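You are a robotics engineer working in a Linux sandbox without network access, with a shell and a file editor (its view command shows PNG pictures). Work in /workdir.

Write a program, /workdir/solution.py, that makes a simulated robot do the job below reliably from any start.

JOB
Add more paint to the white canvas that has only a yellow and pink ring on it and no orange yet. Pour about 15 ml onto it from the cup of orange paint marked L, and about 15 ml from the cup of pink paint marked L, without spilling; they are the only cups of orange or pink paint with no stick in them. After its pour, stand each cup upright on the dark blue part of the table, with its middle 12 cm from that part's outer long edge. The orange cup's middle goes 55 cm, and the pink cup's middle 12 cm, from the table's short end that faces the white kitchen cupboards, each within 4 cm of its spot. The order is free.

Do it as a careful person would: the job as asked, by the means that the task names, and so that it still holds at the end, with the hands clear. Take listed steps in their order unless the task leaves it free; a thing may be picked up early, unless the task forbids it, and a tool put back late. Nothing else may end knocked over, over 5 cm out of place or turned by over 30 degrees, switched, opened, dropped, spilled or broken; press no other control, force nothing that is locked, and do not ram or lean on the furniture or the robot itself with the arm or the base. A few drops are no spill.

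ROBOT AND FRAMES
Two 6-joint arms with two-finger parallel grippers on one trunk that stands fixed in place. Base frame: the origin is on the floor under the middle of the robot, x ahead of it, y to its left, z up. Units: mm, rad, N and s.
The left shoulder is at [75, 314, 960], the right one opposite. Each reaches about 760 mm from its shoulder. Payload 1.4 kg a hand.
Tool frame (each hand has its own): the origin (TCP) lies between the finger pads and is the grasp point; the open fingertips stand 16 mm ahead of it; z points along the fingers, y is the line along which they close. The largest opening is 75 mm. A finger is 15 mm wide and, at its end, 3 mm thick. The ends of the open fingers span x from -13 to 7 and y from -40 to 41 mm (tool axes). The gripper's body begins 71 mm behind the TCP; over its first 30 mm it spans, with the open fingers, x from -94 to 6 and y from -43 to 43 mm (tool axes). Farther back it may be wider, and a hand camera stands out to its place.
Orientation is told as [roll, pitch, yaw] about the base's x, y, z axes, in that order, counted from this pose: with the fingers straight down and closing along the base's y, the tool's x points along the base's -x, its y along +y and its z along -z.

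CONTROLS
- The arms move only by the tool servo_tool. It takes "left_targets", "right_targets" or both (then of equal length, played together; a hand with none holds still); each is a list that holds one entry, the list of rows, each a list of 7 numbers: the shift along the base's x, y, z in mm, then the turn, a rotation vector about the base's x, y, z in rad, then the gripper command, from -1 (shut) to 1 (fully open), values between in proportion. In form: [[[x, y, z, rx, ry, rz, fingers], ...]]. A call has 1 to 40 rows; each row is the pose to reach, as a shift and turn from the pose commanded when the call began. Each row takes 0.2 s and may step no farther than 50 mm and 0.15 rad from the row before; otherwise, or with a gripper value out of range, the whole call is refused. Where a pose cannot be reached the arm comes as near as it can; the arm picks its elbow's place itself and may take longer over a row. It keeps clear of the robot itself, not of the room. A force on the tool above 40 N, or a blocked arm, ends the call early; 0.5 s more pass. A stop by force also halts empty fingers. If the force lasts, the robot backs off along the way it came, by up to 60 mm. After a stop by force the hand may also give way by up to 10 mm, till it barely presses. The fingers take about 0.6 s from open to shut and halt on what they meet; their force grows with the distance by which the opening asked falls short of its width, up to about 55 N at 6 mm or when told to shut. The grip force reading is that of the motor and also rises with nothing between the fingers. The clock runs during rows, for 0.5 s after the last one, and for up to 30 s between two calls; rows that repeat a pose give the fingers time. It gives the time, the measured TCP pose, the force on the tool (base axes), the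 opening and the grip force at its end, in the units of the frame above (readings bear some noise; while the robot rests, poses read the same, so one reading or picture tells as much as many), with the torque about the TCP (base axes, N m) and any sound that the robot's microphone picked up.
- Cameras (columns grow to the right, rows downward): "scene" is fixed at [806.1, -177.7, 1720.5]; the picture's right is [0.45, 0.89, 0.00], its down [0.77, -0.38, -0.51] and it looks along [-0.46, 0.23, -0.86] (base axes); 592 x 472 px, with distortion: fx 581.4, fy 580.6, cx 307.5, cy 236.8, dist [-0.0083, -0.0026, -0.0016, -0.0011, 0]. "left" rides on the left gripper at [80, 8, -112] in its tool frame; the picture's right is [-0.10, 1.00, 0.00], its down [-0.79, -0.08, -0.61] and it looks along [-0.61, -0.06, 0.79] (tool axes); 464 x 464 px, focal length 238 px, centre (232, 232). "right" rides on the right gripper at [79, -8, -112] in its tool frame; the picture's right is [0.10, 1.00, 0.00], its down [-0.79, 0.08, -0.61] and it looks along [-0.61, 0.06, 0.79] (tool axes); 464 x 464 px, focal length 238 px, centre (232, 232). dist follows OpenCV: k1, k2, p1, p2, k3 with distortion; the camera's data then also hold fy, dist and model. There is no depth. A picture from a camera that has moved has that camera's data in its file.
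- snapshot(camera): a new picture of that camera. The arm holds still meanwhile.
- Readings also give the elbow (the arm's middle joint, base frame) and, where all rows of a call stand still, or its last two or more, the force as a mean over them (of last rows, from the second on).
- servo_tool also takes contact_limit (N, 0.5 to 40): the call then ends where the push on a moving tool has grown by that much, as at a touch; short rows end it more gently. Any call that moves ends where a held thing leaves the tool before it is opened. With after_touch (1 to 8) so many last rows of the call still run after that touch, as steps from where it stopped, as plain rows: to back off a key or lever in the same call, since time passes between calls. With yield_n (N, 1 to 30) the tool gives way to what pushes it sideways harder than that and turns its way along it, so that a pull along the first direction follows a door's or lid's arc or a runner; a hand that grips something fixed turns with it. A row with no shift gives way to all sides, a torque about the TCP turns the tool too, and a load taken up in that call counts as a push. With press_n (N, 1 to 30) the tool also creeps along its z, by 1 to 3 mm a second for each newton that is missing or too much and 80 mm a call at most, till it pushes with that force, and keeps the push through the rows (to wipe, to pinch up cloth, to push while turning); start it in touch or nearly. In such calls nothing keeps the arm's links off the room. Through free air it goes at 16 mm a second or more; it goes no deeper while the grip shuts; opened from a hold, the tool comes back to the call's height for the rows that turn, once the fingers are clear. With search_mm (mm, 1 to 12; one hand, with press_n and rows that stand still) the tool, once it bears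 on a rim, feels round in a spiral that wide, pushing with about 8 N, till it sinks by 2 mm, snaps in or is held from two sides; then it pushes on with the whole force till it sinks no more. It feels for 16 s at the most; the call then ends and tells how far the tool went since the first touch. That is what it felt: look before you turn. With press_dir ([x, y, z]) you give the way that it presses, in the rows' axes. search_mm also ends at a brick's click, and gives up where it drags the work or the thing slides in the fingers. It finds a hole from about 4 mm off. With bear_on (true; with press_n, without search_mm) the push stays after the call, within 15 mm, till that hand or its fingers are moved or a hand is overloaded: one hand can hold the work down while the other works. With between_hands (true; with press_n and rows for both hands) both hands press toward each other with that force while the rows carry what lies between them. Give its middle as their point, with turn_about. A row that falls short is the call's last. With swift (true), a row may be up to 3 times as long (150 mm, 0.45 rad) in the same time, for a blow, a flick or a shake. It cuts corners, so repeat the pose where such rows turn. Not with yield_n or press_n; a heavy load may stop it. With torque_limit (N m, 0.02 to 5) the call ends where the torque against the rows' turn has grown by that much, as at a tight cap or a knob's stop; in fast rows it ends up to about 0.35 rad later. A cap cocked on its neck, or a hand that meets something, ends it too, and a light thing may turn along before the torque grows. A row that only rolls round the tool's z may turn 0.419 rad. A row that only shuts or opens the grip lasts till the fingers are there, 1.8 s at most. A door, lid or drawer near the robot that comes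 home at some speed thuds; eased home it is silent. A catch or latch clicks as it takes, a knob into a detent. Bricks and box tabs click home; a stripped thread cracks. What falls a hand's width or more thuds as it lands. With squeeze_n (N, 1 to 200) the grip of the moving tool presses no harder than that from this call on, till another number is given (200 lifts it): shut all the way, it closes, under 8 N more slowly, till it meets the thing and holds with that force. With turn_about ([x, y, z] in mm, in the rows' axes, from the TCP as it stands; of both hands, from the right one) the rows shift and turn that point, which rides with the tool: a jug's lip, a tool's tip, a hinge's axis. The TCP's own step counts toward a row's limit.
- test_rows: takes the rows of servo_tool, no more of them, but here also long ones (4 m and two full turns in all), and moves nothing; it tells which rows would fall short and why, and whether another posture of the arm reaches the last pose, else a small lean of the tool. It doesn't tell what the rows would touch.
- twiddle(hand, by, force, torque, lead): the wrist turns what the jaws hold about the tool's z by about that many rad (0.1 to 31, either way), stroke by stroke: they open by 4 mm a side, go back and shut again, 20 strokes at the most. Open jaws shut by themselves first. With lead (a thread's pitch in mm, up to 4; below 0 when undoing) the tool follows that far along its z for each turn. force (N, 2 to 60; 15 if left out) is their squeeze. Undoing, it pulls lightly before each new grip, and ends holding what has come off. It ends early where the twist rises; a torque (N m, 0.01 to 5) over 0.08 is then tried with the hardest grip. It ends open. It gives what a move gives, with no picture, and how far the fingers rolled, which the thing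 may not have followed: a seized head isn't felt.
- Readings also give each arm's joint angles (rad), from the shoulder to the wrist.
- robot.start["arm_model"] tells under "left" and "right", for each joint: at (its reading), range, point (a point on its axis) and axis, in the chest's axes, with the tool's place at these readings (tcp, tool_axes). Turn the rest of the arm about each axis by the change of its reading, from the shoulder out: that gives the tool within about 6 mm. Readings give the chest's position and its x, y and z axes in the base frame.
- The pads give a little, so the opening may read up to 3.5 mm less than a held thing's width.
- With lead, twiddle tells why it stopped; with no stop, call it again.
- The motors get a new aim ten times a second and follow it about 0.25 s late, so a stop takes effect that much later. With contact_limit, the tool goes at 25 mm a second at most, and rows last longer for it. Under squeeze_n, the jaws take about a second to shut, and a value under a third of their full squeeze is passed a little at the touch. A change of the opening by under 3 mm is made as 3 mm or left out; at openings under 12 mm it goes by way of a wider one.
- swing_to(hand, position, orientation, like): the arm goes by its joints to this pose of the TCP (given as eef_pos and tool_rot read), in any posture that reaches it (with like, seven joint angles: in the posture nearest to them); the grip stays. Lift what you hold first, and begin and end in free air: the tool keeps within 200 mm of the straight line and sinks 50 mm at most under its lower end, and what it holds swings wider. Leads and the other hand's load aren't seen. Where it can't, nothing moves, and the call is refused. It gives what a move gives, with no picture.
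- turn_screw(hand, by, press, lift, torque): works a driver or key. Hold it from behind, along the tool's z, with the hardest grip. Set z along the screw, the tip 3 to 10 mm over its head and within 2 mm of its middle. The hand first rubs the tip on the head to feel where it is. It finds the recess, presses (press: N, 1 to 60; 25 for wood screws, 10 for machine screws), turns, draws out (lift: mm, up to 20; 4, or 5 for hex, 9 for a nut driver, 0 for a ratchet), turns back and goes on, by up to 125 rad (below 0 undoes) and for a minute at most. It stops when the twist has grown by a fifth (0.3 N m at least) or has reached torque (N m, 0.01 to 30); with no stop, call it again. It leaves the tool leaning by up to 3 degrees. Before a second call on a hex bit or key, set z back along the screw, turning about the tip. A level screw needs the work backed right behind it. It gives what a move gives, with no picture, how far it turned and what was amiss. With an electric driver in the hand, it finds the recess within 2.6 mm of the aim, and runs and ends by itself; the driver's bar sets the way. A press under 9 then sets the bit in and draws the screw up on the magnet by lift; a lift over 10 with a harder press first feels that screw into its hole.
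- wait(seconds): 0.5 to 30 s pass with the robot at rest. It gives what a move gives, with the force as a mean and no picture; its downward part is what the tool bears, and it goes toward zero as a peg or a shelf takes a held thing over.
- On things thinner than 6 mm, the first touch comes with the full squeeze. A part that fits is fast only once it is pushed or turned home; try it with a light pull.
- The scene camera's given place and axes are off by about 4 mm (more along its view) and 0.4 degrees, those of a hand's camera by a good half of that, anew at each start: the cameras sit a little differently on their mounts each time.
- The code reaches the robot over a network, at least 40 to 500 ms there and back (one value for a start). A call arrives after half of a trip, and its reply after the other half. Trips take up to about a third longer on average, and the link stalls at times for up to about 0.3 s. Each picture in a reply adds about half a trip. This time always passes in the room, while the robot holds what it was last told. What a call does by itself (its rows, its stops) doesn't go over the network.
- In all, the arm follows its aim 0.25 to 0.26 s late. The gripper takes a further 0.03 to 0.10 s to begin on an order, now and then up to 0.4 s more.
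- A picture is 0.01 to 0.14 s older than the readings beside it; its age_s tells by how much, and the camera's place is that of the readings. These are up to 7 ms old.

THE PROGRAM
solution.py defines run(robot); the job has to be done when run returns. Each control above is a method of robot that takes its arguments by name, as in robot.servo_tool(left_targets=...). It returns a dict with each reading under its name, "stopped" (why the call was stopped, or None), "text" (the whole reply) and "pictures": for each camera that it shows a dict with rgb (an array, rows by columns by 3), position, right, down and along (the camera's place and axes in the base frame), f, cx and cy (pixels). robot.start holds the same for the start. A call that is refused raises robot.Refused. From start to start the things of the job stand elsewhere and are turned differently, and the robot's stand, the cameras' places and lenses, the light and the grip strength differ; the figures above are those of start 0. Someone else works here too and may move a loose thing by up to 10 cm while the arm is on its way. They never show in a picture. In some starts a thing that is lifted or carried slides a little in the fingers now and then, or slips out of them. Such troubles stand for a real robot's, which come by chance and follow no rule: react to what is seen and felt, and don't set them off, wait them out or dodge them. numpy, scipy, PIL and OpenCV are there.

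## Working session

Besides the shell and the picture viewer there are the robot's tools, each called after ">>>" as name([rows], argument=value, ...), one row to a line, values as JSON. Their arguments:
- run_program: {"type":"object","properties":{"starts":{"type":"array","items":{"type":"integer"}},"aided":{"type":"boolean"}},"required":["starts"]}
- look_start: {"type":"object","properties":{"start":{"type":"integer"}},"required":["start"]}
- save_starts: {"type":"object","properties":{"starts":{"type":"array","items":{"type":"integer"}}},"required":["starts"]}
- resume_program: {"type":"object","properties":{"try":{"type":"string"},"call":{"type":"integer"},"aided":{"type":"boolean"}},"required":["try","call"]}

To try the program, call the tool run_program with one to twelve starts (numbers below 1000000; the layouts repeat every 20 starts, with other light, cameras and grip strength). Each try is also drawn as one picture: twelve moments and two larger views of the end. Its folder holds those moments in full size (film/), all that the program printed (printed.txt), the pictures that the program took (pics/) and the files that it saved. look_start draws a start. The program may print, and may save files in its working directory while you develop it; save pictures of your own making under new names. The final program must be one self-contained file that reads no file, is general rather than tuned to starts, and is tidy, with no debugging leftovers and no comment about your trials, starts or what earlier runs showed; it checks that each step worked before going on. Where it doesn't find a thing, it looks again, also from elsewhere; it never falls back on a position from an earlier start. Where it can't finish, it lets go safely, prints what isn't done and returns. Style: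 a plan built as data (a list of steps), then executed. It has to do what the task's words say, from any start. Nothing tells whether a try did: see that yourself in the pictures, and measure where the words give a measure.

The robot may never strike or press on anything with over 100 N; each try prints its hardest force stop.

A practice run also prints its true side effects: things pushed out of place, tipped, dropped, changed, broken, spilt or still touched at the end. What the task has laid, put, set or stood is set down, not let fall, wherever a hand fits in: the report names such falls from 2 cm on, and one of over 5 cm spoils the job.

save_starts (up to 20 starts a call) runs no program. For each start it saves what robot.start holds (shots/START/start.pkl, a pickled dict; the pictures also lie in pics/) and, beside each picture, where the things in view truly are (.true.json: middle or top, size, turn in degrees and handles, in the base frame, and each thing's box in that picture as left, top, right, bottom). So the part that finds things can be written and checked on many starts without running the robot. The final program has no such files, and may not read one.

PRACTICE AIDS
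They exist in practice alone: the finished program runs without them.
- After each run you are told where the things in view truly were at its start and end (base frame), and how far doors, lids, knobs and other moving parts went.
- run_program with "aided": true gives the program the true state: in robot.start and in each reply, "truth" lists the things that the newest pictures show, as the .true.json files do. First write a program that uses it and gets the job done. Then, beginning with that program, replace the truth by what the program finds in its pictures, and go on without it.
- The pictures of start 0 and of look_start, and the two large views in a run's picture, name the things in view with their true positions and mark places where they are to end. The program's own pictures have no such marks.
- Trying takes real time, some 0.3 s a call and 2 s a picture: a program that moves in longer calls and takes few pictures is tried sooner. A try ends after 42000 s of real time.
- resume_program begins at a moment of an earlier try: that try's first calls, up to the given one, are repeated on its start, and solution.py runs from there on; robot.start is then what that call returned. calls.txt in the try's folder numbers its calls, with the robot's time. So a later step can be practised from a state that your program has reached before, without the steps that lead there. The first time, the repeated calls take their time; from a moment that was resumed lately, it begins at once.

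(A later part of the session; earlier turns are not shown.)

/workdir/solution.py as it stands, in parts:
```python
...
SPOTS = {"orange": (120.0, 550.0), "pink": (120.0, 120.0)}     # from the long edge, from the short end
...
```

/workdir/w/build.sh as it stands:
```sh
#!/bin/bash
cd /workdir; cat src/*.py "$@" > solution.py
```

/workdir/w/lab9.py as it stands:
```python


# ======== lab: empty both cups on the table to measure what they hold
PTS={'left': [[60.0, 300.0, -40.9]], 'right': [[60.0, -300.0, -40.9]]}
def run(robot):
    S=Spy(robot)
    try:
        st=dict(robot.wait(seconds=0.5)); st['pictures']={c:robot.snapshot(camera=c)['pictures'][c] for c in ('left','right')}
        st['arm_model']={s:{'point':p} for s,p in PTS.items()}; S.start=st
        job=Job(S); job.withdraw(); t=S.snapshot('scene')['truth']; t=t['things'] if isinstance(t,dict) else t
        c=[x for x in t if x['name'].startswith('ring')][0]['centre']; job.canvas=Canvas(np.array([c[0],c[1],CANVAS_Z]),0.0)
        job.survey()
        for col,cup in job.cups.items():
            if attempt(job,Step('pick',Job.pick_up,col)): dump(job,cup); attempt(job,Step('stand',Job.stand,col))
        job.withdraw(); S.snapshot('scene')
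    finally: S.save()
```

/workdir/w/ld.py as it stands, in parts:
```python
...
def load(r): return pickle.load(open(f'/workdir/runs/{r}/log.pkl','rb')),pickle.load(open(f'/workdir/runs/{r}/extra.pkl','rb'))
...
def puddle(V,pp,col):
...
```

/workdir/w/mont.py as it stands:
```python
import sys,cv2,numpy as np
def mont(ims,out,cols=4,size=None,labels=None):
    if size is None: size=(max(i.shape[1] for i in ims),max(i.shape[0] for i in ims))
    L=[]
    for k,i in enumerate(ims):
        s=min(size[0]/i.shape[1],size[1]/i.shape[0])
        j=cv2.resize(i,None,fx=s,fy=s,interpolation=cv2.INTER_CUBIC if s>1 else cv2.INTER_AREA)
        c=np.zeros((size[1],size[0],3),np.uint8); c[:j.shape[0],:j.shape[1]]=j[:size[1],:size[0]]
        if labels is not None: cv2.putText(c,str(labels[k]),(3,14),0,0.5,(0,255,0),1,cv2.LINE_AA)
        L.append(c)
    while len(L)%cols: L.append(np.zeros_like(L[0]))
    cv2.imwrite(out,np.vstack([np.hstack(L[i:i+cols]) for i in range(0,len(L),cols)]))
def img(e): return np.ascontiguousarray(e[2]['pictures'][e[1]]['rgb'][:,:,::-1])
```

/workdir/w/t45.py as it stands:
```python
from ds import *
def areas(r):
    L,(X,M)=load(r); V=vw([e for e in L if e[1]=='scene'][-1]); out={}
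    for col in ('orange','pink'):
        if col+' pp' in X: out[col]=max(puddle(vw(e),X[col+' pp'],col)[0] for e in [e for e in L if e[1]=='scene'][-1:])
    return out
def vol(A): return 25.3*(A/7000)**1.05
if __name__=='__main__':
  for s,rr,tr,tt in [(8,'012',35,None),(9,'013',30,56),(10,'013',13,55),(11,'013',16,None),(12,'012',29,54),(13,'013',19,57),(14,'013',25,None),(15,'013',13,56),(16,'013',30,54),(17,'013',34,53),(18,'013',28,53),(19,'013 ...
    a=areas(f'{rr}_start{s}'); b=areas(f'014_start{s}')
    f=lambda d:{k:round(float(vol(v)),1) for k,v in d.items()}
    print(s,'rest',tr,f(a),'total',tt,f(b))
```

>>> run_program(starts=[111,112,113,114,115,116,117,118,119], aided=false)

```text
start 111: the program ran to its end; ended at 454 s after 193 calls; force stops 0; side effects: none; picture: runs/041_start111/film.png
truly, at the start (base frame, mm): paint cup middle [637.0, 165.0, 837.0], turned -178.0 degrees; ring patterned canvas middle [407.0, 73.0, 808.0], turned -72.0 degrees; pouring table top [746.0, 334.0, 800.0], turned -90.0 degrees; paint cup middle [576.0, -180.0, 835.0], turned -145.0 degrees; pink-tipped cup-g stirring stick middle [708.0, 239.0, 854.0], turned -12.0 degrees; paint cup middle [721.0, 303.0, 837.0], turned -90.0 degrees; paint cup middle [723.0, 236.0, 837.0], turned -90.0 degrees; paint cup middle [722.0, -228.0, 837.0], turned -90.0 degrees; orange-tipped cup-g stirring stick middle [734.0, 373.0, 856.0], turned 99.0 degrees; paint cup middle [731.0, 389.0, 837.0], turned -90.0 degrees; paint cup middle [728.0, -163.0, 837.0], turned -90.0 degrees; yellow-tipped cup-a stirring stick middle [735.0, -148.0, 856.0], turned -114.0 degrees; paint cup middle [728.0, 491.0, 837.0], turned -90.0 degrees; pink-tipped cup-p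 stirring stick middle [740.0, 478.0, 856.0], turned 132.0 degrees; paint cup middle [732.0, 100.0, 837.0], turned -90.0 degrees; yellow-tipped cup-l stirring stick middle [744.0, 108.0, 854.0], turned -147.0 degrees
truly, at the end (base frame, mm): paint cup middle [409.0, 275.0, 835.0], turned -163.0 degrees; ring patterned canvas middle [407.0, 73.0, 808.0], turned -72.0 degrees; pouring table top [746.0, 334.0, 800.0], turned -90.0 degrees; paint cup middle [412.0, -160.0, 835.0], turned -131.0 degrees
Poured about 15 ml of orange paint.
Poured about 15 ml of pink paint.
The orange cup stands 3 mm from its spot.
The pink cup stands 7 mm from its spot.
The job is done.

start 112: the program ran to its end; ended at 368 s after 193 calls; force stops 0; side effects: none; picture: runs/041_start112/film.png
truly, at the start (base frame, mm): paint cup middle [412.0, 365.0, 835.0], turned 36.0 degrees; ring patterned canvas middle [367.0, 46.0, 808.0], turned 156.0 degrees; paint cup middle [508.0, -218.0, 835.0], turned 177.0 degrees; paint cup middle [672.0, -228.0, 837.0], turned -90.0 degrees; paint cup middle [678.0, -163.0, 837.0], turned -90.0 degrees; yellow-tipped cup-a stirring stick middle [685.0, -148.0, 856.0], turned -114.0 degrees; paint cup middle [670.0, -77.0, 837.0], turned -90.0 degrees; orange-tipped cup-a stirring stick middle [675.0, -61.0, 856.0], turned -108.0 degrees; paper cup middle [782.0, -78.0, 831.0], turned -80.0 degrees
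truly, at the end (base frame, mm): paint cup middle [365.0, 270.0, 835.0], turned -9.0 degrees; ring patterned canvas middle [367.0, 46.0, 808.0], turned 156.0 degrees; paint cup middle [353.0, -164.0, 835.0], turned -139.0 degrees
Poured about 15 ml of orange paint.
Poured about 15 ml of pink paint.
The orange cup stands 9 mm from its spot.
The pink cup stands 5 mm from its spot.
The job is done.

start 113: the program ran to its end; ended at 402 s after 189 calls; force stops 0; side effects: none; picture: runs/041_start113/film.png
truly, at the start (base frame, mm): paint cup middle [421.0, 277.0, 835.0], turned -70.0 degrees; ring patterned canvas middle [382.0, -9.0, 808.0], turned -5.0 degrees; paint cup middle [529.0, -243.0, 835.0], turned -163.0 degrees; paint cup middle [672.0, -278.0, 837.0], turned -90.0 degrees; paint cup middle [671.0, 253.0, 837.0], turned -90.0 degrees; pink-tipped cup-g stirring stick middle [658.0, 189.0, 854.0], turned -12.0 degrees; pink-tipped cup-a stirring stick middle [686.0, -275.0, 854.0], turned -168.0 degrees; orange-tipped cup-g stirring stick middle [684.0, 323.0, 856.0], turned 99.0 degrees; paint cup middle [681.0, 339.0, 837.0], turned -90.0 degrees; paint cup middle [678.0, -213.0, 837.0], turned -90.0 degrees; yellow-tipped cup-a stirring stick middle [685.0, -198.0, 856.0], turned -114.0 degrees; paint cup middle [673.0, 186.0, 837.0], turned -90.0 degrees; paint cup middle [678.0, 441.0, 837.0], turned -90.0 degrees; paint cup middle [670.0, -127.0, 837.0], turned -90.0 degrees; pink-tipped cup-p stirring stick middle [690.0, 428.0, 856.0], turned 132.0 degrees; orange-tipped cup-a stirring stick middle [675.0, -111.0, 856.0], turned -108.0 degrees
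truly, at the end (base frame, mm): paint cup middle [362.0, 219.0, 835.0], turned -113.0 degrees; ring patterned canvas middle [382.0, -9.0, 808.0], turned -5.0 degrees; paint cup middle [357.0, -218.0, 835.0], turned -133.0 degrees
Poured about 15 ml of orange paint.
Poured about 15 ml of pink paint.
The orange cup stands 8 mm from its spot.
The pink cup stands 5 mm from its spot.
The job is done.

start 114: the program ran to its end; ended at 412 s after 192 calls; force stops 0; side effects: none; picture: runs/041_start114/film.png
truly, at the start (base frame, mm): paint cup middle [465.0, 279.0, 835.0], turned 112.0 degrees; ring patterned canvas middle [376.0, 20.0, 808.0], turned 88.0 degrees; paint cup middle [456.0, -205.0, 835.0], turned 72.0 degrees; paint cup middle [672.0, -278.0, 837.0], turned -90.0 degrees; pink-tipped cup-a stirring stick middle [686.0, -275.0, 854.0], turned -168.0 degrees; paint cup middle [678.0, -213.0, 837.0], turned -90.0 degrees; yellow-tipped cup-a stirring stick middle [685.0, -198.0, 856.0], turned -114.0 degrees; paint cup middle [670.0, -127.0, 837.0], turned -90.0 degrees; orange-tipped cup-a stirring stick middle [675.0, -111.0, 856.0], turned -108.0 degrees; plastic tumbler middle [681.0, 660.0, 838.0], turned -90.0 degrees; paper cup middle [794.0, -301.0, 831.0], turned -90.0 degrees; paint cup middle [681.0, 339.0, 837.0], turned -90.0 degrees; orange-tipped cup-g stirring stick middle [684.0, 323.0, 856.0], turned 99.0 degrees; paper cup middle [782.0, -128.0, 831.0], turned -80.0 degrees; paper cup middle [775.0, -63.0, 831.0], turned -90.0 degrees
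truly, at the end (base frame, mm): paint cup middle [353.0, 222.0, 835.0], turned 70.0 degrees; ring patterned canvas middle [376.0, 20.0, 808.0], turned 88.0 degrees; paint cup middle [361.0, -213.0, 835.0], turned 104.0 degrees
Poured about 15 ml of orange paint.
Poured about 15 ml of pink paint.
The orange cup stands 4 mm from its spot.
The pink cup stands 6 mm from its spot.
The job is done.

start 115: the program ran to its end; ended at 351 s after 194 calls; force stops 0; side effects: none; picture: runs/041_start115/film.png
truly, at the start (base frame, mm): paint cup middle [382.0, 327.0, 835.0], turned 180.0 degrees; ring patterned canvas middle [366.0, 47.0, 810.0], turned 158.0 degrees; paint cup middle [440.0, -204.0, 835.0], turned -167.0 degrees; paint cup middle [622.0, -228.0, 837.0], turned -90.0 degrees; pink-tipped cup-a stirring stick middle [636.0, -225.0, 854.0], turned -168.0 degrees; paint cup middle [628.0, -163.0, 837.0], turned -90.0 degrees; yellow-tipped cup-a stirring stick middle [635.0, -148.0, 856.0], turned -114.0 degrees; paint cup middle [620.0, -77.0, 837.0], turned -90.0 degrees; orange-tipped cup-a stirring stick middle [625.0, -61.0, 856.0], turned -108.0 degrees; paper cup middle [744.0, -251.0, 831.0], turned -90.0 degrees; plastic tumbler middle [631.0, 710.0, 838.0], turned -90.0 degrees; orange-tipped cup-g stirring stick middle [634.0, 373.0, 856.0], turned 99.0 degrees; paper cup middle [732.0, -78.0, 831.0], turned -80.0 degrees; paint cup middle [621.0, 303.0, 837.0], turned -90.0 degrees; paper cup middle [725.0, -13.0, 831.0], turned -90.0 degrees
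truly, at the end (base frame, mm): paint cup middle [313.0, 271.0, 835.0], turned 143.0 degrees; ring patterned canvas middle [366.0, 47.0, 810.0], turned 158.0 degrees; paint cup middle [309.0, -163.0, 835.0], turned -122.0 degrees
Poured about 15 ml of orange paint.
Poured about 15 ml of pink paint.
The orange cup stands 7 mm from its spot.
The pink cup stands 4 mm from its spot.
The job is done.

start 116: the program ran to its end; ended at 403 s after 180 calls; force stops 0; side effects: none; picture: runs/041_start116/film.png
truly, at the start (base frame, mm): paint cup middle [574.0, 235.0, 835.0], turned -15.0 degrees; ring patterned canvas middle [451.0, -11.0, 808.0], turned 73.0 degrees; paint cup middle [542.0, -208.0, 835.0], turned -99.0 degrees; paint cup middle [772.0, -278.0, 837.0], turned -90.0 degrees; paint cup middle [778.0, -213.0, 837.0], turned -90.0 degrees; paint cup middle [773.0, 186.0, 837.0], turned -90.0 degrees; yellow-tipped cup-a stirring stick middle [785.0, -198.0, 856.0], turned -114.0 degrees; paint cup middle [778.0, 441.0, 837.0], turned -90.0 degrees; paint cup middle [770.0, -127.0, 837.0], turned -90.0 degrees; pink-tipped cup-p stirring stick middle [790.0, 428.0, 856.0], turned 132.0 degrees; orange-tipped cup-a stirring stick middle [775.0, -111.0, 856.0], turned -108.0 degrees; yellow-tipped cup-p stirring stick middle [794.0, 499.0, 854.0], turned 36.0 degrees
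truly, at the end (base frame, mm): paint cup middle [457.0, 219.0, 835.0], turned -17.0 degrees; ring patterned canvas middle [451.0, -11.0, 808.0], turned 73.0 degrees; paint cup middle [454.0, -209.0, 835.0], turned -95.0 degrees
Poured about 15 ml of orange paint.
Poured about 15 ml of pink paint.
The orange cup stands 3 mm from its spot.
The pink cup stands 3 mm from its spot.
The job is done.

start 117: the program ran to its end; ended at 382 s after 176 calls; force stops 0; side effects: none; picture: runs/041_start117/film.png
truly, at the start (base frame, mm): paint cup middle [476.0, 255.0, 835.0], turned -6.0 degrees; ring patterned canvas middle [450.0, -82.0, 808.0], turned 98.0 degrees; paint cup middle [534.0, -298.0, 835.0], turned -152.0 degrees; paint cup middle [722.0, -328.0, 837.0], turned -90.0 degrees; paint cup middle [728.0, -263.0, 837.0], turned -90.0 degrees; pink-tipped cup-a stirring stick middle [736.0, -325.0, 854.0], turned -168.0 degrees; paint cup middle [731.0, 289.0, 837.0], turned -90.0 degrees; paint cup middle [721.0, 203.0, 837.0], turned -90.0 degrees; paint cup middle [720.0, -177.0, 837.0], turned -90.0 degrees; pink-tipped cup-g stirring stick middle [708.0, 139.0, 854.0], turned -12.0 degrees; orange-tipped cup-a stirring stick middle [725.0, -161.0, 856.0], turned -108.0 degrees; paint cup middle [723.0, 136.0, 837.0], turned -90.0 degrees; paint cup middle [747.0, 530.0, 837.0], turned -90.0 degrees; orange-tipped cup-p stirring stick middle [760.0, 537.0, 854.0], turned -150.0 degrees
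truly, at the end (base frame, mm): paint cup middle [409.0, 161.0, 835.0], turned -20.0 degrees; ring patterned canvas middle [450.0, -82.0, 808.0], turned 98.0 degrees; paint cup middle [406.0, -260.0, 835.0], turned -151.0 degrees
Poured about 15 ml of orange paint.
Poured about 17 ml of pink paint.
The orange cup stands 8 mm from its spot.
The pink cup stands 2 mm from its spot.
The job is done.

start 118: the program ran to its end; ended at 360 s after 185 calls; force stops 0; side effects: none; picture: runs/041_start118/film.png
truly, at the start (base frame, mm): paint cup middle [577.0, 285.0, 835.0], turned 96.0 degrees; ring patterned canvas middle [489.0, 5.0, 808.0], turned 90.0 degrees; pouring table top [796.0, 284.0, 800.0], turned -90.0 degrees; paint cup middle [557.0, -211.0, 835.0], turned 90.0 degrees; paint cup middle [772.0, -278.0, 837.0], turned -90.0 degrees; pink-tipped cup-a stirring stick middle [786.0, -275.0, 854.0], turned -168.0 degrees; paint cup middle [778.0, -213.0, 837.0], turned -90.0 degrees; yellow-tipped cup-a stirring stick middle [785.0, -198.0, 856.0], turned -114.0 degrees; paint cup middle [770.0, -127.0, 837.0], turned -90.0 degrees; orange-tipped cup-a stirring stick middle [775.0, -111.0, 856.0], turned -108.0 degrees
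truly, at the end (base frame, mm): paint cup middle [467.0, 228.0, 835.0], turned 91.0 degrees; ring patterned canvas middle [489.0, 5.0, 808.0], turned 90.0 degrees; pouring table top [796.0, 284.0, 800.0], turned -90.0 degrees; paint cup middle [463.0, -204.0, 835.0], turned 91.0 degrees
Poured about 15 ml of orange paint.
Poured about 15 ml of pink paint.
The orange cup stands 7 mm from its spot.
The pink cup stands 7 mm from its spot.
The job is done.

start 119: the program ran to its end; ended at 418 s after 187 calls; force stops 0; side effects: none; picture: runs/041_start119/film.png
truly, at the start (base frame, mm): paint cup middle [477.0, 308.0, 835.0], turned 12.0 degrees; ring patterned canvas middle [423.0, 56.0, 808.0], turned 97.0 degrees; paint cup middle [582.0, -193.0, 835.0], turned 93.0 degrees; paint cup middle [722.0, -228.0, 837.0], turned -90.0 degrees; pink-tipped cup-a stirring stick middle [736.0, -225.0, 854.0], turned -168.0 degrees; paint cup middle [728.0, -163.0, 837.0], turned -90.0 degrees; yellow-tipped cup-a stirring stick middle [735.0, -148.0, 856.0], turned -114.0 degrees; paint cup middle [720.0, -77.0, 837.0], turned -90.0 degrees; orange-tipped cup-a stirring stick middle [725.0, -61.0, 856.0], turned -108.0 degrees
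truly, at the end (base frame, mm): paint cup middle [406.0, 276.0, 835.0], turned 6.0 degrees; ring patterned canvas middle [423.0, 56.0, 808.0], turned 97.0 degrees; paint cup middle [409.0, -169.0, 835.0], turned 102.0 degrees
Poured about 15 ml of orange paint.
Poured about 15 ml of pink paint.
The orange cup stands 7 mm from its spot.
The pink cup stands 10 mm from its spot.
The job is done.
```

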